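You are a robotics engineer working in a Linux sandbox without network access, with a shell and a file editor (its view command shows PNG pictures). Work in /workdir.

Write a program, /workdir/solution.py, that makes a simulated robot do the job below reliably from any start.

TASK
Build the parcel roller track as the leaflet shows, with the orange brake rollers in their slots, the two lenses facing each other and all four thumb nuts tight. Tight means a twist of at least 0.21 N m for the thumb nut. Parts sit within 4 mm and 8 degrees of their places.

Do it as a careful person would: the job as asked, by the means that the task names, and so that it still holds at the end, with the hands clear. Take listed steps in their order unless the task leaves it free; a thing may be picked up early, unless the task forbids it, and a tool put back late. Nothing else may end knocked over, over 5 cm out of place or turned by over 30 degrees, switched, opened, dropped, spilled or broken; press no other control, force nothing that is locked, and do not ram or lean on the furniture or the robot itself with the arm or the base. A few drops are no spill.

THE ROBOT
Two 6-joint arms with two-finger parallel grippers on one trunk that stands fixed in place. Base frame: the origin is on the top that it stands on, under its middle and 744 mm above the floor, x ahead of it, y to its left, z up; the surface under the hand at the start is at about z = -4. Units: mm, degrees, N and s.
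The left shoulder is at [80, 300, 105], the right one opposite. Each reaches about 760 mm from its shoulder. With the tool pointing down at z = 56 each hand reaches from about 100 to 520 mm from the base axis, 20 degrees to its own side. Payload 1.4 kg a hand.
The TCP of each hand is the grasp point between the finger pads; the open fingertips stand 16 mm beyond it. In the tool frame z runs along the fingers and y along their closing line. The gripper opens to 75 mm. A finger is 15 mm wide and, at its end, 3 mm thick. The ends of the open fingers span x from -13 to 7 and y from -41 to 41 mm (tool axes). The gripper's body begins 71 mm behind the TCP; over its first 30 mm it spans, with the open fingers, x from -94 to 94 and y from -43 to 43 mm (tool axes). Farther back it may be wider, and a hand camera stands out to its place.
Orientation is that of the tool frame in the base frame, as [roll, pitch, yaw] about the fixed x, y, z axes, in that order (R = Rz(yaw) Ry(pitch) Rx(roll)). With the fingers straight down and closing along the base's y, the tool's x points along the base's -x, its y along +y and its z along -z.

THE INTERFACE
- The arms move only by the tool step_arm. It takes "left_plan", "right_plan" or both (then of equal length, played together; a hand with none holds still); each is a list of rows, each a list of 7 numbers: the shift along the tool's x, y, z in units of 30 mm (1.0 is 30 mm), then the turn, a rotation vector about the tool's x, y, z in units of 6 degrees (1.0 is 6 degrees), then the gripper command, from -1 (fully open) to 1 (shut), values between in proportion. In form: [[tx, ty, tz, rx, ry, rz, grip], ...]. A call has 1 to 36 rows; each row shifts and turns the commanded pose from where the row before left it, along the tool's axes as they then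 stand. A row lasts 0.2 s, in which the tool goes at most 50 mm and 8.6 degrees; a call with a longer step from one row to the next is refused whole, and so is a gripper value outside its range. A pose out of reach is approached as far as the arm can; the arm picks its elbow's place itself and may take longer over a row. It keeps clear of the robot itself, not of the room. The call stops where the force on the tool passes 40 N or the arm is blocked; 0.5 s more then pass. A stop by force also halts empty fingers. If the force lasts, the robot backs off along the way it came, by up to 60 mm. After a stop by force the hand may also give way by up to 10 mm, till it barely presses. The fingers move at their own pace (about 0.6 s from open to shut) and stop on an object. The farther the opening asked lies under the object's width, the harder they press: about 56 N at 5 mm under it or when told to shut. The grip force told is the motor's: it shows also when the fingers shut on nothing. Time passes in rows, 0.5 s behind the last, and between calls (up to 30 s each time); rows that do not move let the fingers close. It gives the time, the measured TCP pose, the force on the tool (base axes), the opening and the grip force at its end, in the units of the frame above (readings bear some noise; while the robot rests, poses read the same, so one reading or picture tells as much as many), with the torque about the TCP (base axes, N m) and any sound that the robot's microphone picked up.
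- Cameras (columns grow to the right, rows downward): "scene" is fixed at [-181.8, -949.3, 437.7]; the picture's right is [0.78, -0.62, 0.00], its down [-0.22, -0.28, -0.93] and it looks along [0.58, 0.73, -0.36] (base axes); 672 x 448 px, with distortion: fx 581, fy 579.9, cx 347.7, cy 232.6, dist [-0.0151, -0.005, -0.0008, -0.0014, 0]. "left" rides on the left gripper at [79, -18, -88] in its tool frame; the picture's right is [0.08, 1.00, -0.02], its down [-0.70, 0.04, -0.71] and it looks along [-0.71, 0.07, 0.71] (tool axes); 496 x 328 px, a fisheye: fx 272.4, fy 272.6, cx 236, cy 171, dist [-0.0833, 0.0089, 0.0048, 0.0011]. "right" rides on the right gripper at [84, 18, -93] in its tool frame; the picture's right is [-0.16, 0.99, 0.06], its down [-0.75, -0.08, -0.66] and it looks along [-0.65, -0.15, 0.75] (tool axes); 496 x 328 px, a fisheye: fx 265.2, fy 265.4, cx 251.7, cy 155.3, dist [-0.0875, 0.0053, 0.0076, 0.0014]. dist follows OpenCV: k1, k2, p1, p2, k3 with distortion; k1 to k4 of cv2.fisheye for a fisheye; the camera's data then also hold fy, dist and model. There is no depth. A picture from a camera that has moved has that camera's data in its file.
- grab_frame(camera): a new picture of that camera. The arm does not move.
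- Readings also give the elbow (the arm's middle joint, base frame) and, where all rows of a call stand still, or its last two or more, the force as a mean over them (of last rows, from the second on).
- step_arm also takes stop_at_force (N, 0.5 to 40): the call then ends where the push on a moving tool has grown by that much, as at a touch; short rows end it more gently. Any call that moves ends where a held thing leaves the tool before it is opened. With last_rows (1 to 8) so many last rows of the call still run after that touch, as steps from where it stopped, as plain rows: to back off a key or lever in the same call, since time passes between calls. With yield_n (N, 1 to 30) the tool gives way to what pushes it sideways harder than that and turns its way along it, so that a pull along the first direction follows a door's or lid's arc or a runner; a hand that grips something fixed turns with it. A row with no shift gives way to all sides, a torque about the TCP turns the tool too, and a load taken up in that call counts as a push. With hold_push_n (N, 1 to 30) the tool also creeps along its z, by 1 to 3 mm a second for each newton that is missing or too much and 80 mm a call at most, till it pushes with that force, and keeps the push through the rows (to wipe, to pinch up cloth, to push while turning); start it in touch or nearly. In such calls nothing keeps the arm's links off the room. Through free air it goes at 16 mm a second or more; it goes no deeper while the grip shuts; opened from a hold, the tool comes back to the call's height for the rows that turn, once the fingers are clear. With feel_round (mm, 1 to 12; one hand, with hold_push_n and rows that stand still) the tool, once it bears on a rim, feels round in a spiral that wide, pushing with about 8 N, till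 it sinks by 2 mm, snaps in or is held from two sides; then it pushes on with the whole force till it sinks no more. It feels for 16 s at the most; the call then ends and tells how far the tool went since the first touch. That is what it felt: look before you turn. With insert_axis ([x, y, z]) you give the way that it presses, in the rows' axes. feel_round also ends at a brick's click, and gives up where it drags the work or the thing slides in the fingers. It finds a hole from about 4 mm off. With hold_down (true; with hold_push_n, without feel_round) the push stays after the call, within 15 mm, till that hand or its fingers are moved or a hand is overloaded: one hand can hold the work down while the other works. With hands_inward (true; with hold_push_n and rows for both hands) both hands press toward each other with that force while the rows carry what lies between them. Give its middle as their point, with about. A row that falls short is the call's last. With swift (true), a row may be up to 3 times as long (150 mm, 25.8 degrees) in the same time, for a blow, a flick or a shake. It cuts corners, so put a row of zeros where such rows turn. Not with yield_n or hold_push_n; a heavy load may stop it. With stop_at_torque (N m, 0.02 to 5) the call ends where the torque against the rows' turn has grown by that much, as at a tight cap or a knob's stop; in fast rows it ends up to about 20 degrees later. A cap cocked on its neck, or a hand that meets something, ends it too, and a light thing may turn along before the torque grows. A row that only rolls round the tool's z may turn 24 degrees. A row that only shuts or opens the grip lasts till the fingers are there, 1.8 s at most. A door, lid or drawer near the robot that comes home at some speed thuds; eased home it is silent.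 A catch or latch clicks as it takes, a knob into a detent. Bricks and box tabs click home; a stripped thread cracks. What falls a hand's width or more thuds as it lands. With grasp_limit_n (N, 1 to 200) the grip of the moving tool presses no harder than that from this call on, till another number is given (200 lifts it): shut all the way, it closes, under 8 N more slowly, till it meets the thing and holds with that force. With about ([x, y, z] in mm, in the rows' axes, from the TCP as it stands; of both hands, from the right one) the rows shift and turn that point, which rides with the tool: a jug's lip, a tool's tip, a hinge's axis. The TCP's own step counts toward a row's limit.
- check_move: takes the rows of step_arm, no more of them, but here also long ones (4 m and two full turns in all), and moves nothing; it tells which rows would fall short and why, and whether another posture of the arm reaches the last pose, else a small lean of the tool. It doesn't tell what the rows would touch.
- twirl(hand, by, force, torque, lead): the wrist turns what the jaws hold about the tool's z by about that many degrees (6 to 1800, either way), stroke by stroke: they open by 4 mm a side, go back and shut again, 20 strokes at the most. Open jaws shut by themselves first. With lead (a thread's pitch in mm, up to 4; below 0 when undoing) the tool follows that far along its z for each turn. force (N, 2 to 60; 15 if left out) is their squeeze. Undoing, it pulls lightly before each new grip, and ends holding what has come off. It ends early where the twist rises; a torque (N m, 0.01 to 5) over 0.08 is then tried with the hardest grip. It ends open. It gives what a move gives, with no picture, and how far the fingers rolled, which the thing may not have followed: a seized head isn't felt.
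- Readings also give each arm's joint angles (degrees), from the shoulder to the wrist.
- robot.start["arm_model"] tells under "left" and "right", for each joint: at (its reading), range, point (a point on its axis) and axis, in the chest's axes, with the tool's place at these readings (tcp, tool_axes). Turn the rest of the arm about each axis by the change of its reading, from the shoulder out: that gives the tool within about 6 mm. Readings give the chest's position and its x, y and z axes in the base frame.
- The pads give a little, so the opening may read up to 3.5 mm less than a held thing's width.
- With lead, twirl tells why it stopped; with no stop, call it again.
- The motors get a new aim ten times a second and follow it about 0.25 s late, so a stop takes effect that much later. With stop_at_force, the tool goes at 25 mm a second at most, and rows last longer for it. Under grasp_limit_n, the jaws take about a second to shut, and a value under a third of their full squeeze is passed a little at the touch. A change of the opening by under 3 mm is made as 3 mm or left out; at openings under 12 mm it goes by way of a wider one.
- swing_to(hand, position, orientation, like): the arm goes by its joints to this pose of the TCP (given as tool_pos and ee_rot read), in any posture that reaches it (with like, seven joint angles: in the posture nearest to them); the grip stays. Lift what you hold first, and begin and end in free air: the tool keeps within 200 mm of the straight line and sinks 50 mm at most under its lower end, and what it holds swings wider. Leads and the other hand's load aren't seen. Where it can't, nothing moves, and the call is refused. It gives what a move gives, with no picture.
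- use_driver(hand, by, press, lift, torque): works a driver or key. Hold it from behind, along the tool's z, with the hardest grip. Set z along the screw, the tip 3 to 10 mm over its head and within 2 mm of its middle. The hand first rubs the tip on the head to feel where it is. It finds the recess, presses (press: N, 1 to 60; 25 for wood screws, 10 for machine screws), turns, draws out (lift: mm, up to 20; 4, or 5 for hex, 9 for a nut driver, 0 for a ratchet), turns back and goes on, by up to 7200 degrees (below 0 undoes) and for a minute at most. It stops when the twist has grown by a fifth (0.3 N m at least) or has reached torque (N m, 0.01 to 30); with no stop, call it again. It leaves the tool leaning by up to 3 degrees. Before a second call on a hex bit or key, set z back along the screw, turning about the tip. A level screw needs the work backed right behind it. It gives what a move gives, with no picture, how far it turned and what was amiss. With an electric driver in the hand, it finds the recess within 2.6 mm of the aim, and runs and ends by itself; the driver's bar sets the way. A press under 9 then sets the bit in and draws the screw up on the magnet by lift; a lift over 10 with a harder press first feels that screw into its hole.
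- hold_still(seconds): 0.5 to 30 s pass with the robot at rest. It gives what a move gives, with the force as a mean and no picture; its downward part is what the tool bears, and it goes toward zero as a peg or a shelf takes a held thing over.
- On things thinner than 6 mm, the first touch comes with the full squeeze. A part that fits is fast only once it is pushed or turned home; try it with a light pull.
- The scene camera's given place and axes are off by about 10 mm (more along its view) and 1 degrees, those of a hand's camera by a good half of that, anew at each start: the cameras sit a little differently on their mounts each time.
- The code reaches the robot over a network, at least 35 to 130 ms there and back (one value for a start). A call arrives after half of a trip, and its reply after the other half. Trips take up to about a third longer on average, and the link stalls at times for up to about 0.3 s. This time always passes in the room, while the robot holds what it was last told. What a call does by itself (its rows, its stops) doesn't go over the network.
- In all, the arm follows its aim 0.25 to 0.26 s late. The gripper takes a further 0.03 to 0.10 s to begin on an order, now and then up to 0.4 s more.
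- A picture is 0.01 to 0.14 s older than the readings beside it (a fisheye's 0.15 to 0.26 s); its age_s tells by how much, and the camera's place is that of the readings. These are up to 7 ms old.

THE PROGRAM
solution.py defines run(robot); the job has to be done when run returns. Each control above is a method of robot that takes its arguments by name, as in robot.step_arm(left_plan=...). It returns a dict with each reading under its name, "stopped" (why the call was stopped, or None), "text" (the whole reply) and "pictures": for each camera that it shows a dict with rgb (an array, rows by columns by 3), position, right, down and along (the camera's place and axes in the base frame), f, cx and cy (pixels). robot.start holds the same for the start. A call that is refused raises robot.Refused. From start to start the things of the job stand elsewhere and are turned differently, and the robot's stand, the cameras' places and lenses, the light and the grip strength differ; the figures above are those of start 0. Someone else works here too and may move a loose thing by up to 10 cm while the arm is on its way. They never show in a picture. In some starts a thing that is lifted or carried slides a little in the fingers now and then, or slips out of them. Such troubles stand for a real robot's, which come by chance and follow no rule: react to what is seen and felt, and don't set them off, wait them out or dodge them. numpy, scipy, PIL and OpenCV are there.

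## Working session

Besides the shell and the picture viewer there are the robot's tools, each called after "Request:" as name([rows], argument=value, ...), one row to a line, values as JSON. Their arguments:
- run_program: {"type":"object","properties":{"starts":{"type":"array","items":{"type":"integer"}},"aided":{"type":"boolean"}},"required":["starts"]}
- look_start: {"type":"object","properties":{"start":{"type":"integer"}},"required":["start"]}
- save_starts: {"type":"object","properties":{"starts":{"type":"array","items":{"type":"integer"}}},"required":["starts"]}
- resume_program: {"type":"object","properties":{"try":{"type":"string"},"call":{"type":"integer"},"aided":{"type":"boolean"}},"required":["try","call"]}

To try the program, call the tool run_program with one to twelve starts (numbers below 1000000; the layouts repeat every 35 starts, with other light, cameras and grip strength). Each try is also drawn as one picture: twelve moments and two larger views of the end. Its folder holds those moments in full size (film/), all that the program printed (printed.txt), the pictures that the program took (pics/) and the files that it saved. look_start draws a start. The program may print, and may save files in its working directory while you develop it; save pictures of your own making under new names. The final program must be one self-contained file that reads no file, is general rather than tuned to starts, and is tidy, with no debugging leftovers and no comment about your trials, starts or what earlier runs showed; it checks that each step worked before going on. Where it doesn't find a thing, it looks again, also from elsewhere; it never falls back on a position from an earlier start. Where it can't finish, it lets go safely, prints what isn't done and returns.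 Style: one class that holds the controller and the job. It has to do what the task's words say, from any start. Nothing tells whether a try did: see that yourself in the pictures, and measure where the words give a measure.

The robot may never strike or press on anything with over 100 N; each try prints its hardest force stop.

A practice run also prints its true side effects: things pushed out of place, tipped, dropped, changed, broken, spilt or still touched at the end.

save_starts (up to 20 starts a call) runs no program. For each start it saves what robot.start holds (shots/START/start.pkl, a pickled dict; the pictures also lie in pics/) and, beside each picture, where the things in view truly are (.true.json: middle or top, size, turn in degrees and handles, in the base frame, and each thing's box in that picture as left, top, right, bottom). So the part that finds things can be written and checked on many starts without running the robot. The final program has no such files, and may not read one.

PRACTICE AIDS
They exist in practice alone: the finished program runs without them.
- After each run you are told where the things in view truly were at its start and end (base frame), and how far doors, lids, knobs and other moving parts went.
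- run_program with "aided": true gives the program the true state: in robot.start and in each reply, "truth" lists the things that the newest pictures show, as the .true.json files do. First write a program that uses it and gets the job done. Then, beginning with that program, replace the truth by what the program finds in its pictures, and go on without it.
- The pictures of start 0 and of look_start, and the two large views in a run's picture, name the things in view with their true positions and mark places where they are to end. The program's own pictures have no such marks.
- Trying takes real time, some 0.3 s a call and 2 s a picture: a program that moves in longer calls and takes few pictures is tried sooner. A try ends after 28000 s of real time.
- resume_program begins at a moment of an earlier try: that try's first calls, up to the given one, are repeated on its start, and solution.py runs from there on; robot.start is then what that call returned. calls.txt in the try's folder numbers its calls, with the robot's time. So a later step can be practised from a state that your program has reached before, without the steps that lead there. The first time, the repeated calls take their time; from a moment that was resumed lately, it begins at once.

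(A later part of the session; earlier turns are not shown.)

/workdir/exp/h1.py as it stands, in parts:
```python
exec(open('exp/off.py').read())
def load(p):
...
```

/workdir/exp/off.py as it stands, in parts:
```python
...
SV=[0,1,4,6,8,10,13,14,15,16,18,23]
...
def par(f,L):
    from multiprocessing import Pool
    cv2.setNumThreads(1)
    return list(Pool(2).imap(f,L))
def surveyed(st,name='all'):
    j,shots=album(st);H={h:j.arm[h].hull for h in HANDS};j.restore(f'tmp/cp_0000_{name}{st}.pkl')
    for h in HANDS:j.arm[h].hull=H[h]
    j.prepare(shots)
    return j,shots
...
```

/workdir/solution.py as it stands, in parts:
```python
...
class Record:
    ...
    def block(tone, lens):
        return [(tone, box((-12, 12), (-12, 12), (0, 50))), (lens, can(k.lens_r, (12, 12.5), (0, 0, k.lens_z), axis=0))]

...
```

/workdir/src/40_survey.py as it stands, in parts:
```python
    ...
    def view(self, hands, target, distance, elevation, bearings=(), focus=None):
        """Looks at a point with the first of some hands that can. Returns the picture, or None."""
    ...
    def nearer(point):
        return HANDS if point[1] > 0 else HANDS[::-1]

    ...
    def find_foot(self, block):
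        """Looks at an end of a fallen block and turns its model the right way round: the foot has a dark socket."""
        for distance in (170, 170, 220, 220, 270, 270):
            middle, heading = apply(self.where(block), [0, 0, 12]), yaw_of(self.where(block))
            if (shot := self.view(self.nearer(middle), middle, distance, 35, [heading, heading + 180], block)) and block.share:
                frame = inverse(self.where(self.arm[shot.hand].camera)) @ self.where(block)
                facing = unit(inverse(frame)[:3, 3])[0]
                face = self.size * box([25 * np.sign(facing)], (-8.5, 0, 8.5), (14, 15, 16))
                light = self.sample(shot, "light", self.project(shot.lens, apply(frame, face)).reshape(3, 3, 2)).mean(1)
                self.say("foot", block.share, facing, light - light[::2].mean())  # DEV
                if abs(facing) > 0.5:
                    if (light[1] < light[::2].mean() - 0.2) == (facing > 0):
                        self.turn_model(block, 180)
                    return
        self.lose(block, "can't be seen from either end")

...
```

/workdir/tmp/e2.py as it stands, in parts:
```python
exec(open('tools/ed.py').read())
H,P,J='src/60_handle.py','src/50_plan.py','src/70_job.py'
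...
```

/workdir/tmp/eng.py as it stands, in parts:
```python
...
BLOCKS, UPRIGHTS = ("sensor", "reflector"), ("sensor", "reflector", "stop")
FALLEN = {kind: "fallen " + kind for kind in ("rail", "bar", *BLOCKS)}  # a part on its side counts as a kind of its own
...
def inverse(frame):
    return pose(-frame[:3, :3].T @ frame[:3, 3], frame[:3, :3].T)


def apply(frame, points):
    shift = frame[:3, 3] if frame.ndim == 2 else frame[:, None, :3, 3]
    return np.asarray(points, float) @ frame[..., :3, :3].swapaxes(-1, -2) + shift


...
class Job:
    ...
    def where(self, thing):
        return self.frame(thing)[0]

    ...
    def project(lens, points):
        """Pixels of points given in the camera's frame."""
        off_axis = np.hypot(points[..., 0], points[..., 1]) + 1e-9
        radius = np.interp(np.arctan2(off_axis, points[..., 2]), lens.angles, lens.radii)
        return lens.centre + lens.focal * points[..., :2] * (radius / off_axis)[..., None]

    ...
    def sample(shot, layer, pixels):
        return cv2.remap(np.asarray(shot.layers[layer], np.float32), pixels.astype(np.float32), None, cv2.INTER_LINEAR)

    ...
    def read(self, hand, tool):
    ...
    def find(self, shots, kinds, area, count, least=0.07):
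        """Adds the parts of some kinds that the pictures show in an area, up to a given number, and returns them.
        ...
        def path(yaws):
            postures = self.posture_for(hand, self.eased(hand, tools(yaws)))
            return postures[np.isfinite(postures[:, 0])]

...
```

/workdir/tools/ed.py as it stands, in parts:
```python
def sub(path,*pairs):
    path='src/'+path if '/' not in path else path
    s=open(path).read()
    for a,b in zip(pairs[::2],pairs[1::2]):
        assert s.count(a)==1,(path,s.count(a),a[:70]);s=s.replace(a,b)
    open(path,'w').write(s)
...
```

```bash
cd /workdir; cat > exp/k60.py <<'E'
exec(open('exp/off.py').read())
def one(st):
    j,shots=surveyed(st);o=[]
    j.steps=j.steps or [[]];j.say=lambda *a:o.append(str(a[1]));j.report=lambda *a:None
    for p in j.parts: p.mesh=j.meshes[p.kind]
    for kind in BLOCKS:
        b=[p for p in j.parts if p.kind==kind][0];c=j.where(b)[:3,3];j.parts.remove(b)
        near=sorted(shots,key=lambda s:-j.sample(s,'free',j.project(s.lens,apply(inverse(s.camera),c[None]))[None]).sum()/np.linalg.norm(s.camera[:3,3]-c))
        for n in (1,3):
            j.parts=[p for p in j.parts if not p.kind.endswith(kind)]
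            j.find(near[:n],[kind,FALLEN[kind]],[(m-330,m+330) for m in c[:2]],1,least=0.2)
    return f'{st} '+' '.join(o).replace("'",'')
print('\n'.join(par(one,SV)))
E
time OMP_NUM_THREADS=1 python3 exp/k60.py
```

```text
0 [(sensor, 0.59), (fallen sensor, 0.11)] [(sensor, 0.49), (fallen sensor, 0.09)] [(reflector, 0.41), (fallen reflector, 0.28)] [(reflector, 0.46), (fallen reflector, 0.12)]
1 [(sensor, 0.54), (fallen sensor, 0.26)] [(sensor, 0.6), (fallen sensor, 0.17)] [(reflector, 0.44), (fallen reflector, 0.14)] [(reflector, 0.48), (fallen reflector, 0.09)]
4 [(sensor, 0.6), (fallen sensor, 0.25)] [(sensor, 0.76), (fallen sensor, 0.27)] [(reflector, 0.52), (fallen reflector, 0.2)] [(reflector, 0.63), (fallen reflector, 0.15)]
6 [(sensor, 0.35), (fallen sensor, 0.33)] [(sensor, 0.43), (fallen sensor, 0.27)] [(reflector, 0.39), (fallen reflector, 0.25)] [(reflector, 0.54), (fallen reflector, 0.09)]
8 [(sensor, 0.37), (fallen sensor, 0.35)] [(sensor, 0.41), (fallen sensor, 0.31)] [(reflector, 0.57), (fallen reflector, 0.11)] [(reflector, 0.67), (fallen reflector, 0.15)]
10 [(sensor, 0.34), (fallen sensor, 0.23)] [(sensor, 0.5), (fallen sensor, 0.12)] [(reflector, 0.26), (fallen reflector, 0.22)] [(reflector, 0.38), (fallen reflector, 0.04)]
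13 [(sensor, 0.37), (fallen sensor, 0.19)] [(sensor, 0.54), (fallen sensor, 0.15)] [(reflector, 0.5), (fallen reflector, 0.1)] [(reflector, 0.39), (fallen reflector, 0.05)]
14 [(sensor, 0.6), (fallen sensor, 0.3)] [(sensor, 0.52), (fallen sensor, 0.09)] [(reflector, 0.38), (fallen reflector, 0.17)] [(reflector, 0.39), (fallen reflector, 0.13)]
15 [(sensor, 0.36), (fallen sensor, 0.3)] [(sensor, 0.47), (fallen sensor, 0.18)] [(reflector, 0.56), (fallen reflector, 0.22)] [(reflector, 0.62), (fallen reflector, 0.24)]
16 [(sensor, 0.48), (fallen sensor, 0.07)] [(sensor, 0.55), (fallen sensor, 0.09)] [(fallen reflector, 0.34), (reflector, 0.24)] [(reflector, 0.42), (fallen reflector, 0.04)]
18 [(sensor, 0.3), (fallen sensor, 0.12)] [(sensor, 0.51), (fallen sensor, 0.14)] [(fallen reflector, 0.22)] [(reflector, 0.52), (fallen reflector, 0.3)]
23 [(fallen sensor, 0.29), (sensor, 0.28)] [(sensor, 0.49), (fallen sensor, 0.17)] [(reflector, 0.26), (fallen reflector, 0.15)] [(reflector, 0.34), (fallen reflector, 0.04)]
real	0m33.305s
user	1m2.861s
sys	0m0.590s
```

```bash
cd /workdir; python3 - <<'E'
exec(open('tools/ed.py').read())
sub('src/40_survey.py','''            if (shot := self.view(self.nearer(middle), middle, distance, 35, [heading, heading + 180], block)) and block.share:
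''','''            shot = self.view(self.nearer(middle), middle, distance, 35, [heading, heading + 180], block)
            if shot and (block.share or 0) > 0.65:
''')
E
python3 build.py final; python3 exp/lint.py; wc -l solution.py; rm -rf tmp/src_v13; cp -r src tmp/src_v13; cp solution.py tmp/final_v13.py; grep -n "DEV\|self.say\|self.show\|self.note\|checkpoint" solution.py; cat exp/lint.py
```

```text
methods unused ['__init__']
fields unused []
self undefined set()
longest 136 doc The controller of both arms and the job that they do.
2118 print("Mishap:", trouble)
2128 print("Not done: " + ", ".join(undone) if undone else "The track is built.")
2136 solution.py
import ast,collections,re,builtins
s=open('solution.py').read();t=ast.parse(s)
loads=collections.Counter(n.id for n in ast.walk(t) if isinstance(n,ast.Name) and isinstance(n.ctx,ast.Load))
attrs=collections.Counter(n.attr for n in ast.walk(t) if isinstance(n,ast.Attribute) and isinstance(n.ctx,ast.Load))
for n in t.body:
    if isinstance(n,(ast.Import,ast.ImportFrom)): [print('import',a.name) for a in n.names if not loads[a.asname or a.name]]
    if isinstance(n,ast.Assign): [print('global',x.id) for x in ast.walk(n.targets[0]) if isinstance(x,ast.Name) and not loads[x.id]]
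    if isinstance(n,ast.FunctionDef) and not loads[n.name]: print('function',n.name)
job=[n for n in t.body if isinstance(n,ast.ClassDef) and n.name=='Job'][0]
names={f.name for f in job.body if isinstance(f,ast.FunctionDef)}
print('methods unused',[n for n in names if not attrs[n]])
stored={n.attr for n in ast.walk(t) if isinstance(n,ast.Attribute) and isinstance(n.ctx,ast.Store)}|{k.arg for n in ast.walk(t) if isinstance(n,ast.Call) and getattr(n.func,'id','')=='Record' for k in n.keywords}
print('fields unused',[a for a in stored if a and not attrs[a]])
print('self undefined',{n.attr for n in ast.walk(job) if isinstance(n,ast.Attribute) and getattr(n.value,'id','')=='self'}-names-stored)
for f in ast.walk(t):
    if isinstance(f,ast.FunctionDef):
        L={n.id for n in ast.walk(f) if isinstance(n,ast.Name) and isinstance(n.ctx,ast.Load)}
        u=({n.id for n in ast.walk(f) if isinstance(n,ast.Name) and isinstance(n.ctx,ast.Store)}|{a.arg for a in f.args.args})-L-{'_'}
        if u: print(f.name,'unused',u)
print('longest',max(map(len,s.splitlines())),'doc',ast.get_docstring(job))
for i,l in enumerate(s.splitlines(),1):
    if re.search(r'DEV|\bsay\(|print\(|open\(|pickle|truth|\bstart \d|\brun \d|earlier run|TODO',l): print(i,l.strip()[:120])
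```

Request:
run_program(starts=[840,841,842,843,844,845,846,847,848,849,850,851])

```text
start 840: the program ran to its end; ended at 3070 s after 1517 calls; force stops 0; side effects: none; picture: runs/060_start840/film.png
truly, at the start (base frame, mm): track base middle [279.0, -90.0, 35.0], turned -91.0 degrees; slotted rail middle [442.0, 119.0, 12.0], turned -92.0 degrees; guide bar middle [522.0, 119.0, 6.0], turned -89.0 degrees; slotted rail middle [446.0, -313.0, 12.0], turned -91.0 degrees; guide bar middle [526.0, -274.0, 6.0], turned -87.0 degrees; roller middle [280.0, 336.0, 15.0], turned -88.0 degrees; roller middle [340.0, -497.0, 15.0], turned -69.0 degrees; roller middle [283.0, 226.0, 15.0], turned -88.0 degrees; roller middle [282.0, -343.0, 15.0], turned -69.0 degrees; brake roller middle [285.0, 171.0, 15.0], turned -88.0 degrees; roller middle [320.0, -446.0, 15.0], turned -69.0 degrees; brake roller middle [282.0, 281.0, 15.0], turned -88.0 degrees; roller middle [301.0, -394.0, 15.0], turned -69.0 degrees; end stop middle [465.0, -588.0, 37.0], turned 94.0 degrees; light sensor middle [226.0, 427.0, 20.0], turned 97.0 degrees; reflector middle [573.0, 306.0, 20.0], turned 84.0 degrees
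truly, at the end (base frame, mm): track base middle [279.0, -90.0, 35.0], turned -91.0 degrees; slotted rail middle [213.0, -88.0, 25.0], turned -91.0 degrees; guide bar middle [345.0, -91.0, 50.0], turned -91.0 degrees; slotted rail middle [345.0, -92.0, 25.0], turned -91.0 degrees; guide bar middle [214.0, -89.0, 50.0], turned 88.0 degrees; roller middle [283.0, 30.0, 32.0], turned -92.0 degrees; roller middle [278.0, -141.0, 32.0], turned -91.0 degrees; roller middle [282.0, -5.0, 32.0], turned -91.0 degrees; roller middle [283.0, -40.0, 32.0], turned -91.0 degrees; brake roller middle [281.0, -107.0, 32.0], turned -91.0 degrees; roller middle [278.0, -210.0, 32.0], turned -91.0 degrees; brake roller middle [275.0, -176.0, 32.0], turned 89.0 degrees; roller middle [282.0, -73.0, 32.0], turned -91.0 degrees; end stop middle [275.0, -266.0, 44.0], turned 89.0 degrees; reflector middle [349.0, 83.0, 59.0], turned -90.0 degrees; thumb nut middle [210.0, -236.0, 67.0], turned -6.0 degrees
The track is built.

start 841: the program ran to its end; ended at 2794 s after 1347 calls; force stops 0; side effects: none; picture: runs/060_start841/film.png
truly, at the start (base frame, mm): track base middle [210.0, -23.0, 34.0], turned -88.0 degrees; slotted rail middle [370.0, 209.0, 10.0], turned -87.0 degrees; guide bar middle [429.0, 173.0, 3.0], turned -92.0 degrees; slotted rail middle [399.0, -225.0, 10.0], turned -91.0 degrees; guide bar middle [450.0, -219.0, 3.0], turned -90.0 degrees; roller middle [249.0, 406.0, 13.0], turned -88.0 degrees; roller middle [278.0, -451.0, 13.0], turned -84.0 degrees; roller middle [253.0, 287.0, 13.0], turned -88.0 degrees; roller middle [261.0, -274.0, 13.0], turned -84.0 degrees; brake roller middle [255.0, 228.0, 13.0], turned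 -88.0 degrees; roller middle [272.0, -392.0, 13.0], turned -84.0 degrees; brake roller middle [251.0, 347.0, 13.0], turned -88.0 degrees; roller middle [267.0, -333.0, 13.0], turned -84.0 degrees; end stop middle [249.0, -553.0, 37.0], turned 127.0 degrees; light sensor middle [497.0, 343.0, 18.0], turned 5.0 degrees; reflector middle [604.0, 371.0, 18.0], turned -157.0 degrees
truly, at the end (base frame, mm): track base middle [210.0, -23.0, 34.0], turned -88.0 degrees; slotted rail middle [138.0, -26.0, 23.0], turned -88.0 degrees; guide bar middle [138.0, -24.0, 51.0], turned -88.0 degrees; slotted rail middle [281.0, -20.0, 23.0], turned -88.0 degrees; guide bar middle [281.0, -19.0, 51.0], turned -88.0 degrees; roller middle [208.0, 70.0, 31.0], turned -88.0 degrees; roller middle [209.0, 33.0, 31.0], turned -88.0 degrees; roller middle [209.0, -78.0, 31.0], turned 92.0 degrees; roller middle [215.0, -153.0, 31.0], turned -88.0 degrees; brake roller middle [211.0, -41.0, 31.0], turned -88.0 degrees; roller middle [207.0, 107.0, 31.0], turned -88.0 degrees; brake roller middle [210.0, -116.0, 31.0], turned 92.0 degrees; roller middle [210.0, -4.0, 31.0], turned -88.0 degrees; end stop middle [216.0, -213.0, 44.0], turned 92.0 degrees; light sensor middle [132.0, 165.0, 60.0], turned -88.0 degrees; reflector middle [274.0, 169.0, 60.0], turned -87.0 degrees
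Mishap: the rail isn't where it should be
Mishap: the rail isn't where it should be
The track is built.

start 842: the program ran to its end; ended at 2430 s after 1179 calls; force stops 0; side effects: none; picture: runs/060_start842/film.png
truly, at the start (base frame, mm): track base middle [237.0, -38.0, 39.0], turned -100.0 degrees; slotted rail middle [491.0, 86.0, 15.0], turned -114.0 degrees; guide bar middle [558.0, 110.0, 8.0], turned -107.0 degrees; slotted rail middle [369.0, -305.0, 15.0], turned -102.0 degrees; guide bar middle [448.0, -308.0, 8.0], turned -94.0 degrees; roller middle [408.0, 396.0, 18.0], turned -99.0 degrees; roller middle [218.0, -472.0, 18.0], turned -102.0 degrees; roller middle [389.0, 278.0, 18.0], turned -99.0 degrees; roller middle [254.0, -296.0, 18.0], turned -102.0 degrees; brake roller middle [379.0, 219.0, 18.0], turned -99.0 degrees; roller middle [230.0, -413.0, 18.0], turned -102.0 degrees; brake roller middle [399.0, 337.0, 18.0], turned -99.0 degrees; roller middle [242.0, -355.0, 18.0], turned -102.0 degrees; end stop middle [99.0, -486.0, 42.0], turned 54.0 degrees; light sensor middle [486.0, 433.0, 23.0], turned 4.0 degrees; reflector middle [631.0, 180.0, 23.0], turned -23.0 degrees
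truly, at the end (base frame, mm): track base middle [237.0, -38.0, 39.0], turned -100.0 degrees; slotted rail middle [167.0, -25.0, 29.0], turned 80.0 degrees; guide bar middle [166.0, -24.0, 56.0], turned -100.0 degrees; slotted rail middle [307.0, -51.0, 29.0], turned -100.0 degrees; guide bar middle [307.0, -51.0, 56.0], turned 80.0 degrees; roller middle [260.0, 90.0, 37.0], turned -100.0 degrees; roller middle [215.0, -166.0, 37.0], turned -100.0 degrees; roller middle [255.0, 54.0, 37.0], turned -100.0 degrees; roller middle [248.0, 16.0, 37.0], turned -100.0 degrees; brake roller middle [235.0, -56.0, 37.0], turned -100.0 degrees; roller middle [239.0, -20.0, 37.0], turned -100.0 degrees; brake roller middle [222.0, -129.0, 37.0], turned -100.0 degrees; roller middle [228.0, -92.0, 37.0], turned -100.0 degrees; end stop middle [202.0, -226.0, 50.0], turned 80.0 degrees; light sensor middle [202.0, 163.0, 66.0], turned -100.0 degrees; reflector middle [341.0, 137.0, 66.0], turned -100.0 degrees
The track is built.

start 843: the program ran to its end; ended at 2505 s after 1220 calls; force stops 0; side effects: none; picture: runs/060_start843/film.png
truly, at the start (base frame, mm): track base middle [333.0, 21.0, 36.0], turned -87.0 degrees; slotted rail middle [444.0, 193.0, 14.0], turned -79.0 degrees; guide bar middle [526.0, 238.0, 7.0], turned -94.0 degrees; slotted rail middle [484.0, -162.0, 14.0], turned -92.0 degrees; guide bar middle [533.0, -177.0, 7.0], turned -87.0 degrees; roller middle [256.0, 423.0, 16.0], turned -77.0 degrees; roller middle [357.0, -398.0, 16.0], turned -89.0 degrees; roller middle [282.0, 315.0, 16.0], turned -77.0 degrees; roller middle [355.0, -231.0, 16.0], turned -89.0 degrees; brake roller middle [294.0, 261.0,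 16.0], turned -77.0 degrees; roller middle [356.0, -342.0, 16.0], turned -89.0 degrees; brake roller middle [269.0, 369.0, 16.0], turned -77.0 degrees; roller middle [356.0, -286.0, 16.0], turned -89.0 degrees; end stop middle [361.0, -486.0, 39.0], turned 103.0 degrees; light sensor middle [374.0, 496.0, 21.0], turned -64.0 degrees; reflector middle [199.0, 507.0, 21.0], turned -31.0 degrees
truly, at the end (base frame, mm): track base middle [333.0, 21.0, 36.0], turned -87.0 degrees; slotted rail middle [399.0, 24.0, 26.0], turned -87.0 degrees; guide bar middle [267.0, 18.0, 52.0], turned 93.0 degrees; slotted rail middle [267.0, 18.0, 26.0], turned -87.0 degrees; guide bar middle [399.0, 24.0, 52.0], turned -87.0 degrees; roller middle [325.0, 142.0, 34.0], turned -87.0 degrees; roller middle [336.0, -30.0, 34.0], turned -87.0 degrees; roller middle [328.0, 72.0, 34.0], turned -87.0 degrees; roller middle [327.0, 106.0, 34.0], turned -87.0 degrees; brake roller middle [336.0, -65.0, 34.0], turned -87.0 degrees; roller middle [339.0, -100.0, 34.0], turned -87.0 degrees; brake roller middle [334.0, 4.0, 34.0], turned -87.0 degrees; roller middle [330.0, 38.0, 34.0], turned -87.0 degrees; end stop middle [342.0, -157.0, 46.0], turned 93.0 degrees; light sensor middle [258.0, 195.0, 61.0], turned -88.0 degrees; reflector middle [390.0, 201.0, 61.0], turned -87.0 degrees
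The track is built.

start 844: the program ran to its end; ended at 2408 s after 1179 calls; force stops 0; side effects: none; picture: runs/060_start844/film.png
truly, at the start (base frame, mm): track base middle [299.0, -118.0, 42.0], turned -96.0 degrees; slotted rail middle [449.0, 66.0, 17.0], turned -93.0 degrees; guide bar middle [510.0, 77.0, 10.0], turned -90.0 degrees; slotted rail middle [430.0, -337.0, 17.0], turned -87.0 degrees; guide bar middle [492.0, -324.0, 10.0], turned -92.0 degrees; roller middle [340.0, 318.0, 20.0], turned -95.0 degrees; roller middle [262.0, -557.0, 20.0], turned -94.0 degrees; roller middle [329.0, 195.0, 20.0], turned -95.0 degrees; roller middle [276.0, -373.0, 20.0], turned -94.0 degrees; brake roller middle [323.0, 134.0, 20.0], turned -95.0 degrees; roller middle [267.0, -496.0, 20.0], turned -94.0 degrees; brake roller middle [334.0, 257.0, 20.0], turned -95.0 degrees; roller middle [272.0, -434.0, 20.0], turned -94.0 degrees; end stop middle [264.0, -654.0, 45.0], turned 96.0 degrees; light sensor middle [129.0, 128.0, 26.0], turned 119.0 degrees; reflector middle [452.0, 288.0, 26.0], turned 75.0 degrees
truly, at the end (base frame, mm): track base middle [299.0, -118.0, 42.0], turned -96.0 degrees; slotted rail middle [226.0, -110.0, 31.0], turned -96.0 degrees; guide bar middle [225.0, -111.0, 59.0], turned -96.0 degrees; slotted rail middle [372.0, -126.0, 31.0], turned 84.0 degrees; guide bar middle [372.0, -127.0, 59.0], turned -96.0 degrees; roller middle [314.0, 15.0, 39.0], turned -96.0 degrees; roller middle [286.0, -252.0, 39.0], turned -96.0 degrees; roller middle [312.0, -23.0, 39.0], turned -96.0 degrees; roller middle [295.0, -176.0, 39.0], turned -96.0 degrees; brake roller middle [289.0, -214.0, 39.0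], turned 84.0 degrees; roller middle [308.0, -61.0, 39.0], turned -97.0 degrees; brake roller middle [299.0, -138.0, 39.0], turned -96.0 degrees; roller middle [304.0, -100.0, 39.0], turned -96.0 degrees; end stop middle [278.0, -315.0, 53.0], turned 84.0 degrees; light sensor middle [248.0, 85.0, 69.0], turned -97.0 degrees; reflector middle [393.0, 70.0, 69.0], turned -96.0 degrees
The track is built.

start 845: the program ran to its end; ended at 2464 s after 1259 calls; force stops 0; side effects: none; picture: runs/060_start845/film.png
truly, at the start (base frame, mm): track base middle [353.0, -126.0, 36.0], turned -80.0 degrees; slotted rail middle [460.0, 137.0, 13.0], turned -74.0 degrees; guide bar middle [512.0, 138.0, 6.0], turned -79.0 degrees; slotted rail middle [510.0, -268.0, 13.0], turned 99.0 degrees; guide bar middle [586.0, -269.0, 6.0], turned -77.0 degrees; roller middle [270.0, 295.0, 16.0], turned -111.0 degrees; roller middle [428.0, -532.0, 16.0], turned -83.0 degrees; roller middle [230.0, 190.0, 16.0], turned -111.0 degrees; roller middle [406.0, -364.0, 16.0], turned -83.0 degrees; brake roller middle [209.0, 137.0, 16.0], turned -111.0 degrees; roller middle [421.0, -476.0, 16.0], turned -83.0 degrees; brake roller middle [250.0, 242.0, 16.0], turned -111.0 degrees; roller middle [414.0, -420.0, 16.0], turned -83.0 degrees; end stop middle [439.0, -624.0, 39.0], turned 65.0 degrees; light sensor middle [178.0, 348.0, 21.0], turned 62.0 degrees; reflector middle [401.0, 433.0, 21.0], turned 138.0 degrees
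truly, at the end (base frame, mm): track base middle [353.0, -126.0, 36.0], turned -81.0 degrees; slotted rail middle [286.0, -137.0, 25.0], turned -80.0 degrees; guide bar middle [286.0, -136.0, 52.0], turned -80.0 degrees; slotted rail middle [420.0, -115.0, 25.0], turned -81.0 degrees; guide bar middle [420.0, -116.0, 52.0], turned 99.0 degrees; roller middle [361.0, -178.0, 33.0], turned 100.0 degrees; roller middle [373.0, -246.0, 33.0], turned -80.0 degrees; roller middle [335.0, -4.0, 33.0], turned -81.0 degrees; roller middle [351.0, -108.0, 33.0], turned -80.0 degrees; brake roller middle [368.0, -212.0, 33.0], turned -81.0 degrees; roller middle [345.0, -74.0, 33.0], turned -81.0 degrees; brake roller middle [355.0, -144.0, 33.0], turned 100.0 degrees; roller middle [339.0, -39.0, 33.0], turned -81.0 degrees; end stop middle [383.0, -304.0, 45.0], turned 100.0 degrees; reflector middle [390.0, 63.0, 60.0], turned -80.0 degrees; thumb nut middle [394.0, 35.0, 69.0], turned 26.0 degrees
The track is built.

start 846: the program ran to its end; ended at 2330 s after 1185 calls; force stops 0; side effects: none; picture: runs/060_start846/film.png
truly, at the start (base frame, mm): track base middle [262.0, -3.0, 35.0], turned -93.0 degrees; slotted rail middle [458.0, 189.0, 13.0], turned -91.0 degrees; guide bar middle [508.0, 275.0, 7.0], turned -91.0 degrees; slotted rail middle [435.0, -170.0, 13.0], turned -88.0 degrees; guide bar middle [517.0, -375.0, 7.0], turned 89.0 degrees; roller middle [307.0, 429.0, 16.0], turned -78.0 degrees; roller middle [293.0, -403.0, 16.0], turned -98.0 degrees; roller middle [331.0, 322.0, 16.0], turned -78.0 degrees; roller middle [315.0, -241.0, 16.0], turned -98.0 degrees; brake roller middle [342.0, 269.0, 16.0], turned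 -78.0 degrees; roller middle [300.0, -349.0, 16.0], turned -98.0 degrees; brake roller middle [319.0, 375.0, 16.0], turned -78.0 degrees; roller middle [307.0, -295.0, 16.0], turned -98.0 degrees; end stop middle [347.0, -474.0, 38.0], turned -101.0 degrees; light sensor middle [582.0, 229.0, 21.0], turned 10.0 degrees; reflector middle [161.0, 264.0, 21.0], turned -121.0 degrees
truly, at the end (base frame, mm): track base middle [262.0, -3.0, 35.0], turned -93.0 degrees; slotted rail middle [197.0, 0.0, 25.0], turned -93.0 degrees; guide bar middle [328.0, -6.0, 51.0], turned -93.0 degrees; slotted rail middle [328.0, -7.0, 25.0], turned -93.0 degrees; guide bar middle [198.0, 1.0, 51.0], turned 87.0 degrees; roller middle [270.0, 116.0, 33.0], turned -93.0 degrees; roller middle [257.0, -123.0, 33.0], turned -93.0 degrees; roller middle [269.0, 82.0, 33.0], turned -93.0 degrees; roller middle [265.0, 14.0, 33.0], turned -93.0 degrees; brake roller middle [262.0, -20.0, 33.0], turned -93.0 degrees; roller middle [259.0, -55.0, 33.0], turned -93.0 degrees; brake roller middle [260.0, -88.0, 33.0], turned -93.0 degrees; roller middle [266.0, 47.0, 33.0], turned -93.0 degrees; end stop middle [253.0, -178.0, 45.0], turned -94.0 degrees; light sensor middle [207.0, 175.0, 59.0], turned -94.0 degrees; reflector middle [337.0, 168.0, 59.0], turned -93.0 degrees
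The track is built.

start 847: the program ran to its end; ended at 2515 s after 1245 calls; force stops 0; side effects: none; picture: runs/060_start847/film.png
truly, at the start (base frame, mm): track base middle [282.0, 73.0, 35.0], turned -82.0 degrees; slotted rail middle [449.0, 321.0, 11.0], turned -88.0 degrees; guide bar middle [527.0, 152.0, 4.0], turned -82.0 degrees; slotted rail middle [458.0, -160.0, 11.0], turned -91.0 degrees; guide bar middle [527.0, -155.0, 4.0], turned -82.0 degrees; roller middle [249.0, 507.0, 14.0], turned -71.0 degrees; roller middle [330.0, -350.0, 14.0], turned -89.0 degrees; roller middle [288.0, 397.0, 14.0], turned -71.0 degrees; roller middle [326.0, -177.0, 14.0], turned -89.0 degrees; brake roller middle [307.0, 342.0, 14.0], turned -71.0 degrees; roller middle [329.0, -294.0, 14.0], turned -89.0 degrees; brake roller middle [268.0, 452.0, 14.0], turned -71.0 degrees; roller middle [327.0, -235.0, 14.0], turned -89.0 degrees; end stop middle [233.0, -422.0, 38.0], turned 120.0 degrees; light sensor middle [183.0, 592.0, 19.0], turned -79.0 degrees; reflector middle [550.0, 408.0, 19.0], turned -60.0 degrees
truly, at the end (base frame, mm): track base middle [282.0, 73.0, 35.0], turned -82.0 degrees; slotted rail middle [352.0, 82.0, 24.0], turned -82.0 degrees; guide bar middle [213.0, 62.0, 52.0], turned -82.0 degrees; slotted rail middle [212.0, 64.0, 24.0], turned -82.0 degrees; guide bar middle [352.0, 82.0, 52.0], turned -82.0 degrees; roller middle [272.0, 164.0, 32.0], turned -82.0 degrees; roller middle [292.0, 20.0, 32.0], turned -82.0 degrees; roller middle [267.0, 200.0, 32.0], turned -82.0 degrees; roller middle [282.0, 92.0, 32.0], turned -82.0 degrees; brake roller middle [287.0, 56.0, 32.0], turned -82.0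 degrees; roller middle [299.0, -53.0, 32.0], turned -82.0 degrees; brake roller middle [297.0, -16.0, 32.0], turned -82.0 degrees; roller middle [276.0, 127.0, 32.0], turned -82.0 degrees; end stop middle [308.0, -113.0, 45.0], turned 98.0 degrees; light sensor middle [188.0, 248.0, 61.0], turned -82.0 degrees; reflector middle [325.0, 267.0, 61.0], turned -83.0 degrees
The track is built.

start 848: the program ran to its end; ended at 2705 s after 1349 calls; force stops 0; side effects: none; picture: runs/060_start848/film.png
truly, at the start (base frame, mm): track base middle [294.0, -50.0, 38.0], turned -98.0 degrees; slotted rail middle [462.0, 183.0, 13.0], turned -94.0 degrees; guide bar middle [529.0, 227.0, 6.0], turned -101.0 degrees; slotted rail middle [407.0, -273.0, 13.0], turned -103.0 degrees; guide bar middle [457.0, -296.0, 6.0], turned -99.0 degrees; roller middle [313.0, 405.0, 16.0], turned -100.0 degrees; roller middle [235.0, -480.0, 16.0], turned -98.0 degrees; roller middle [291.0, 284.0, 16.0], turned -100.0 degrees; roller middle [260.0, -298.0, 16.0], turned -98.0 degrees; brake roller middle [280.0, 224.0, 16.0], turned -100.0 degrees; roller middle [243.0, -419.0, 16.0], turned -98.0 degrees; brake roller middle [302.0, 345.0, 16.0], turned -100.0 degrees; roller middle [251.0, -359.0, 16.0], turned -98.0 degrees; end stop middle [85.0, -542.0, 41.0], turned 65.0 degrees; light sensor middle [629.0, 262.0, 22.0], turned 180.0 degrees; reflector middle [249.0, 471.0, 22.0], turned 132.0 degrees
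truly, at the end (base frame, mm): track base middle [294.0, -50.0, 38.0], turned -98.0 degrees; slotted rail middle [221.0, -40.0, 27.0], turned -98.0 degrees; guide bar middle [221.0, -41.0, 55.0], turned 82.0 degrees; slotted rail middle [366.0, -60.0, 27.0], turned 82.0 degrees; guide bar middle [366.0, -61.0, 55.0], turned -98.0 degrees; roller middle [314.0, 82.0, 35.0], turned -98.0 degrees; roller middle [277.0, -182.0, 35.0], turned -98.0 degrees; roller middle [308.0, 43.0, 35.0], turned -98.0 degrees; roller middle [298.0, -31.0, 35.0], turned -98.0 degrees; brake roller middle [292.0, -68.0, 35.0], turned -98.0 degrees; roller middle [303.0, 6.0, 35.0], turned -98.0 degrees; brake roller middle [282.0, -144.0, 35.0], turned -98.0 degrees; roller middle [288.0, -106.0, 35.0], turned -98.0 degrees; end stop middle [267.0, -245.0, 49.0], turned 82.0 degrees; light sensor middle [248.0, 153.0, 65.0], turned -98.0 degrees; reflector middle [393.0, 133.0, 65.0], turned -98.0 degrees
The track is built.

start 849: the program ran to its end; ended at 2507 s after 1214 calls; force stops 0; side effects: none; picture: runs/060_start849/film.png
truly, at the start (base frame, mm): track base middle [232.0, 22.0, 39.0], turned -85.0 degrees; slotted rail middle [348.0, 261.0, 16.0], turned -79.0 degrees; guide bar middle [406.0, 260.0, 9.0], turned -76.0 degrees; slotted rail middle [379.0, -153.0, 16.0], turned -82.0 degrees; guide bar middle [464.0, -232.0, 9.0], turned -90.0 degrees; roller middle [189.0, 476.0, 19.0], turned -84.0 degrees; roller middle [277.0, -415.0, 19.0], turned -84.0 degrees; roller middle [202.0, 359.0, 19.0], turned -84.0 degrees; roller middle [257.0, -240.0, 19.0], turned -84.0 degrees; brake roller middle [208.0, 300.0, 19.0], turned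 -84.0 degrees; roller middle [271.0, -357.0, 19.0], turned -84.0 degrees; brake roller middle [195.0, 417.0, 19.0], turned -84.0 degrees; roller middle [264.0, -296.0, 19.0], turned -84.0 degrees; end stop middle [236.0, -505.0, 42.0], turned 114.0 degrees; light sensor middle [333.0, 548.0, 24.0], turned -63.0 degrees; reflector middle [29.0, 449.0, 24.0], turned 74.0 degrees
truly, at the end (base frame, mm): track base middle [232.0, 22.0, 39.0], turned -85.0 degrees; slotted rail middle [303.0, 27.0, 29.0], turned -85.0 degrees; guide bar middle [162.0, 17.0, 56.0], turned -85.0 degrees; slotted rail middle [163.0, 15.0, 29.0], turned 95.0 degrees; guide bar middle [302.0, 26.0, 56.0], turned -85.0 degrees; roller middle [223.0, 149.0, 37.0], turned -85.0 degrees; roller middle [244.0, -107.0, 37.0], turned -85.0 degrees; roller middle [237.0, -33.0, 37.0], turned 95.0 degrees; roller middle [230.0, 75.0, 37.0], turned -85.0 degrees; brake roller middle [241.0, -70.0, 37.0], turned 95.0 degrees; roller middle [233.0, 40.0, 37.0], turned -85.0 degrees; brake roller middle [235.0, 4.0, 37.0], turned -85.0 degrees; end stop middle [247.0, -166.0, 50.0], turned 95.0 degrees; reflector middle [287.0, 215.0, 65.0], turned -85.0 degrees; thumb nut middle [289.0, 185.0, 74.0], turned 39.0 degrees; thumb nut middle [315.0, -130.0, 74.0], turned 138.0 degrees
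Mishap: the stop isn't where it should be
The track is built.

start 850: the program ran to its end; ended at 2881 s after 1393 calls; force stops 0; side effects: none; picture: runs/060_start850/film.png
truly, at the start (base frame, mm): track base middle [327.0, 3.0, 36.0], turned -75.0 degrees; slotted rail middle [412.0, 266.0, 11.0], turned -76.0 degrees; guide bar middle [468.0, 273.0, 4.0], turned -83.0 degrees; slotted rail middle [509.0, -163.0, 11.0], turned -81.0 degrees; guide bar middle [577.0, -139.0, 4.0], turned -68.0 degrees; roller middle [210.0, 425.0, 14.0], turned -74.0 degrees; roller middle [448.0, -409.0, 14.0], turned -75.0 degrees; roller middle [244.0, 307.0, 14.0], turned -74.0 degrees; roller middle [401.0, -233.0, 14.0], turned -75.0 degrees; brake roller middle [261.0, 249.0, 14.0], turned -74.0 degrees; roller middle [432.0, -351.0, 14.0], turned -75.0 degrees; brake roller middle [227.0, 366.0, 14.0], turned -74.0 degrees; roller middle [416.0, -292.0, 14.0], turned -75.0 degrees; end stop middle [400.0, -521.0, 39.0], turned 137.0 degrees; light sensor middle [133.0, 180.0, 19.0], turned -173.0 degrees; reflector middle [156.0, 497.0, 19.0], turned 80.0 degrees
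truly, at the end (base frame, mm): track base middle [327.0, 3.0, 36.0], turned -75.0 degrees; slotted rail middle [397.0, 21.0, 25.0], turned -75.0 degrees; guide bar middle [397.0, 23.0, 53.0], turned -75.0 degrees; slotted rail middle [256.0, -16.0, 25.0], turned 105.0 degrees; guide bar middle [257.0, -16.0, 53.0], turned 105.0 degrees; roller middle [294.0, 131.0, 33.0], turned -75.0 degrees; roller middle [314.0, 58.0, 33.0], turned -75.0 degrees; roller middle [304.0, 94.0, 33.0], turned -75.0 degrees; roller middle [344.0, -52.0, 33.0], turned -75.0 degrees; brake roller middle [334.0, -15.0, 33.0], turned -75.0 degrees; roller middle [363.0, -126.0, 33.0], turned -75.0 degrees; brake roller middle [349.0, -90.0, 33.0], turned 105.0 degrees; roller middle [324.0, 22.0, 33.0], turned -75.0 degrees; end stop middle [377.0, -186.0, 46.0], turned 105.0 degrees; light sensor middle [207.0, 172.0, 63.0], turned -75.0 degrees; reflector middle [347.0, 209.0, 63.0], turned -76.0 degrees
The track is built.

start 851: the program ran to its end; ended at 2401 s after 1189 calls; force stops 0; side effects: none; picture: runs/060_start851/film.png
truly, at the start (base frame, mm): track base middle [298.0, -90.0, 40.0], turned -88.0 degrees; slotted rail middle [436.0, 57.0, 17.0], turned -79.0 degrees; guide bar middle [496.0, 135.0, 10.0], turned -87.0 degrees; slotted rail middle [439.0, -302.0, 17.0], turned -84.0 degrees; guide bar middle [497.0, -301.0, 10.0], turned -84.0 degrees; roller middle [274.0, 342.0, 19.0], turned -88.0 degrees; roller middle [308.0, -522.0, 19.0], turned -84.0 degrees; roller middle [277.0, 226.0, 19.0], turned -88.0 degrees; roller middle [289.0, -349.0, 19.0], turned -84.0 degrees; brake roller middle [278.0, 168.0, 19.0], turned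 -88.0 degrees; roller middle [302.0, -465.0, 19.0], turned -84.0 degrees; brake roller middle [275.0, 284.0, 19.0], turned -88.0 degrees; roller middle [296.0, -407.0, 19.0], turned -84.0 degrees; end stop middle [374.0, -617.0, 43.0], turned 98.0 degrees; light sensor middle [215.0, 413.0, 25.0], turned 64.0 degrees; reflector middle [396.0, 363.0, 25.0], turned 131.0 degrees
truly, at the end (base frame, mm): track base middle [298.0, -90.0, 40.0], turned -88.0 degrees; slotted rail middle [228.0, -93.0, 30.0], turned -88.0 degrees; guide bar middle [229.0, -93.0, 57.0], turned -88.0 degrees; slotted rail middle [368.0, -88.0, 30.0], turned 92.0 degrees; guide bar middle [368.0, -88.0, 57.0], turned 92.0 degrees; roller middle [295.0, 36.0, 37.0], turned -88.0 degrees; roller middle [299.0, -37.0, 37.0], turned -88.0 degrees; roller middle [296.0, 0.0, 37.0], turned -88.0 degrees; roller middle [303.0, -217.0, 37.0], turned -88.0 degrees; brake roller middle [301.0, -181.0, 37.0], turned 92.0 degrees; roller middle [299.0, -72.0, 37.0], turned -88.0 degrees; brake roller middle [301.0, -108.0, 37.0], turned -88.0 degrees; roller middle [301.0, -144.0, 37.0], turned -88.0 degrees; end stop middle [304.0, -276.0, 50.0], turned 92.0 degrees; reflector middle [361.0, 98.0, 66.0], turned -88.0 degrees; thumb nut middle [362.0, 69.0, 75.0], turned -32.0 degrees
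The track is built.
```

```bash
cd /workdir; ls runs/060_start840 runs/060_start840/film; python3 - <<'E'
import glob,os,cv2,numpy as np
for s in (840,842,849):
    print(s,open(f'runs/060_start{s}/printed.txt').read()[:400]); print(cv2.imread(f'runs/060_start{s}/film.png').shape,[cv2.imread(p).shape for p in sorted(glob.glob(f'runs/060_start{s}/film/*.png'))[-3:]])
E
tail -5 runs/060_start840/calls.txt
```

```text
runs/060_start840:
calls.txt
film
film.png
pics
printed.txt
solution.py

runs/060_start840/film:
00_0s.png
01_61s.png
02_127s.png
03_289s.png
04_459s.png
05_710s.png
06_1028s.png
07_1274s.png
08_1587s.png
09_2062s.png
10_2539s.png
11_3070s.png
840 The track is built.

(1000, 1280, 3) [(400, 640, 3), (400, 640, 3), (400, 640, 3)]
842 The track is built.

(1000, 1280, 3) [(400, 640, 3), (400, 640, 3), (400, 640, 3)]
849 Mishap: the stop isn't where it should be
The track is built.

(1000, 1280, 3) [(400, 640, 3), (400, 640, 3), (400, 640, 3)]
1513 3056.8 s grab_frame
1514 3063.6 s step_arm
1515 3064.4 s swing_to
1516 3069.3 s step_arm
1517 3070.1 s swing_to
```

View /workdir/runs/060_start840/film.png

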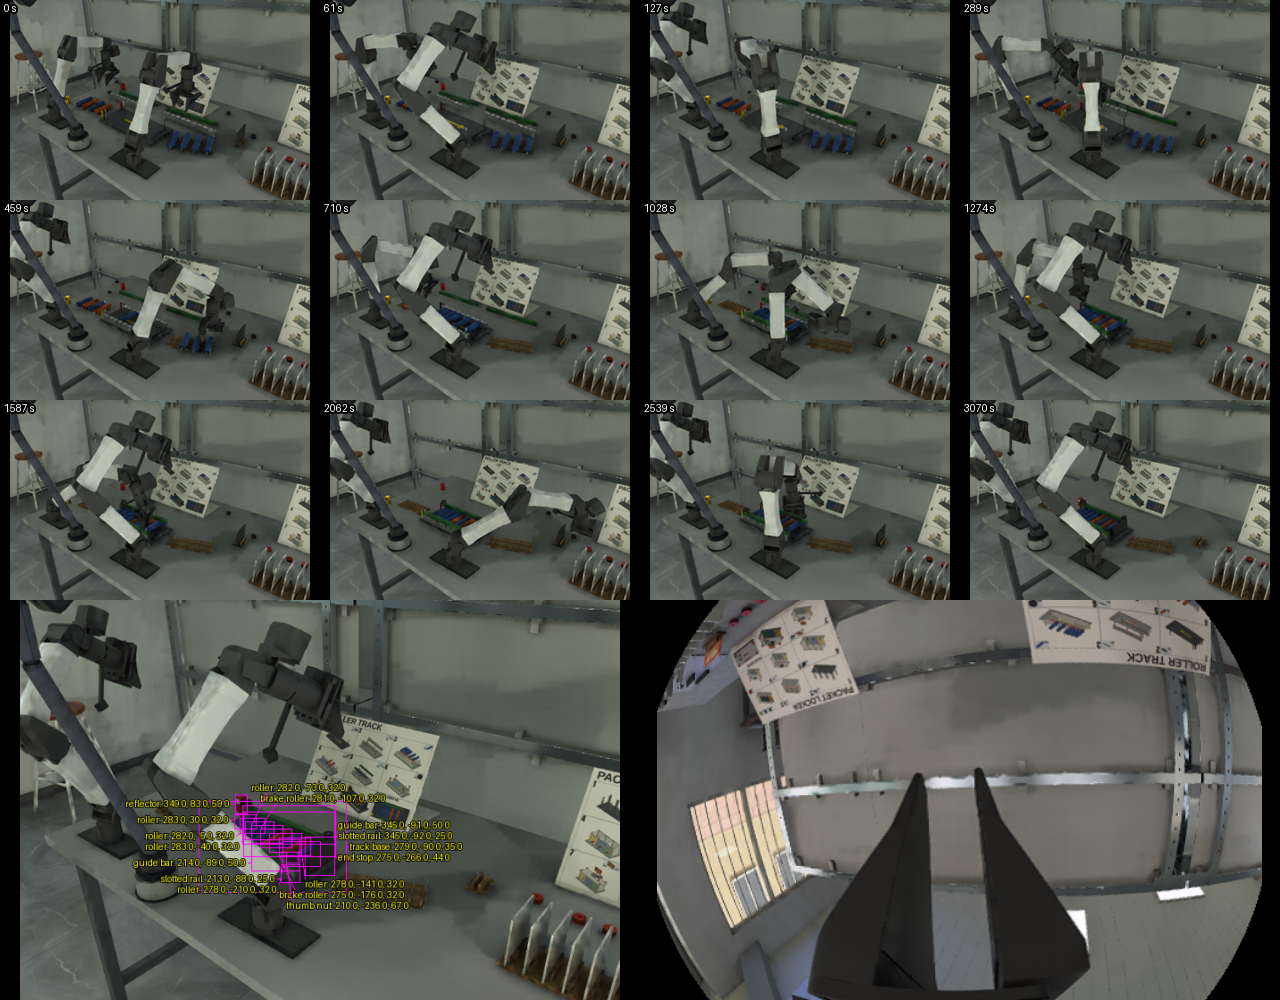

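```bash
cd /workdir; cat > exp/last.py <<'E'
import sys,glob,os,cv2,json,numpy as np
def last(s,hand):
    pics=sorted(glob.glob(f'runs/{sys.argv[1]}_start{s}/pics/*_{hand}.png'),key=lambda p:int(os.path.basename(p).split('_')[0]))
    im=cv2.imread(pics[-1])[::-1,::-1].copy();im=(255*(im/255.)**0.7).astype(np.uint8)
    cv2.putText(im,f'{s} '+os.path.basename(pics[-1])[:-4],(4,16),0,.5,(0,255,255),1);return im
for name,S in (('a',range(840,846)),('b',range(846,852))):
    ims=[last(s,h) for s in S for h in ('left','right')]
    cv2.imwrite(f'tmp/{name}.png',np.vstack([np.hstack(ims[i:i+4]) for i in range(0,len(ims),4)]))
E
python3 exp/last.py 060; grep -c Mishap runs/060_start*/printed.txt
```

```text
runs/060_start840/printed.txt:0
runs/060_start841/printed.txt:2
runs/060_start842/printed.txt:0
runs/060_start843/printed.txt:0
runs/060_start844/printed.txt:0
runs/060_start845/printed.txt:0
runs/060_start846/printed.txt:0
runs/060_start847/printed.txt:0
runs/060_start848/printed.txt:0
runs/060_start849/printed.txt:1
runs/060_start850/printed.txt:0
runs/060_start851/printed.txt:0
```

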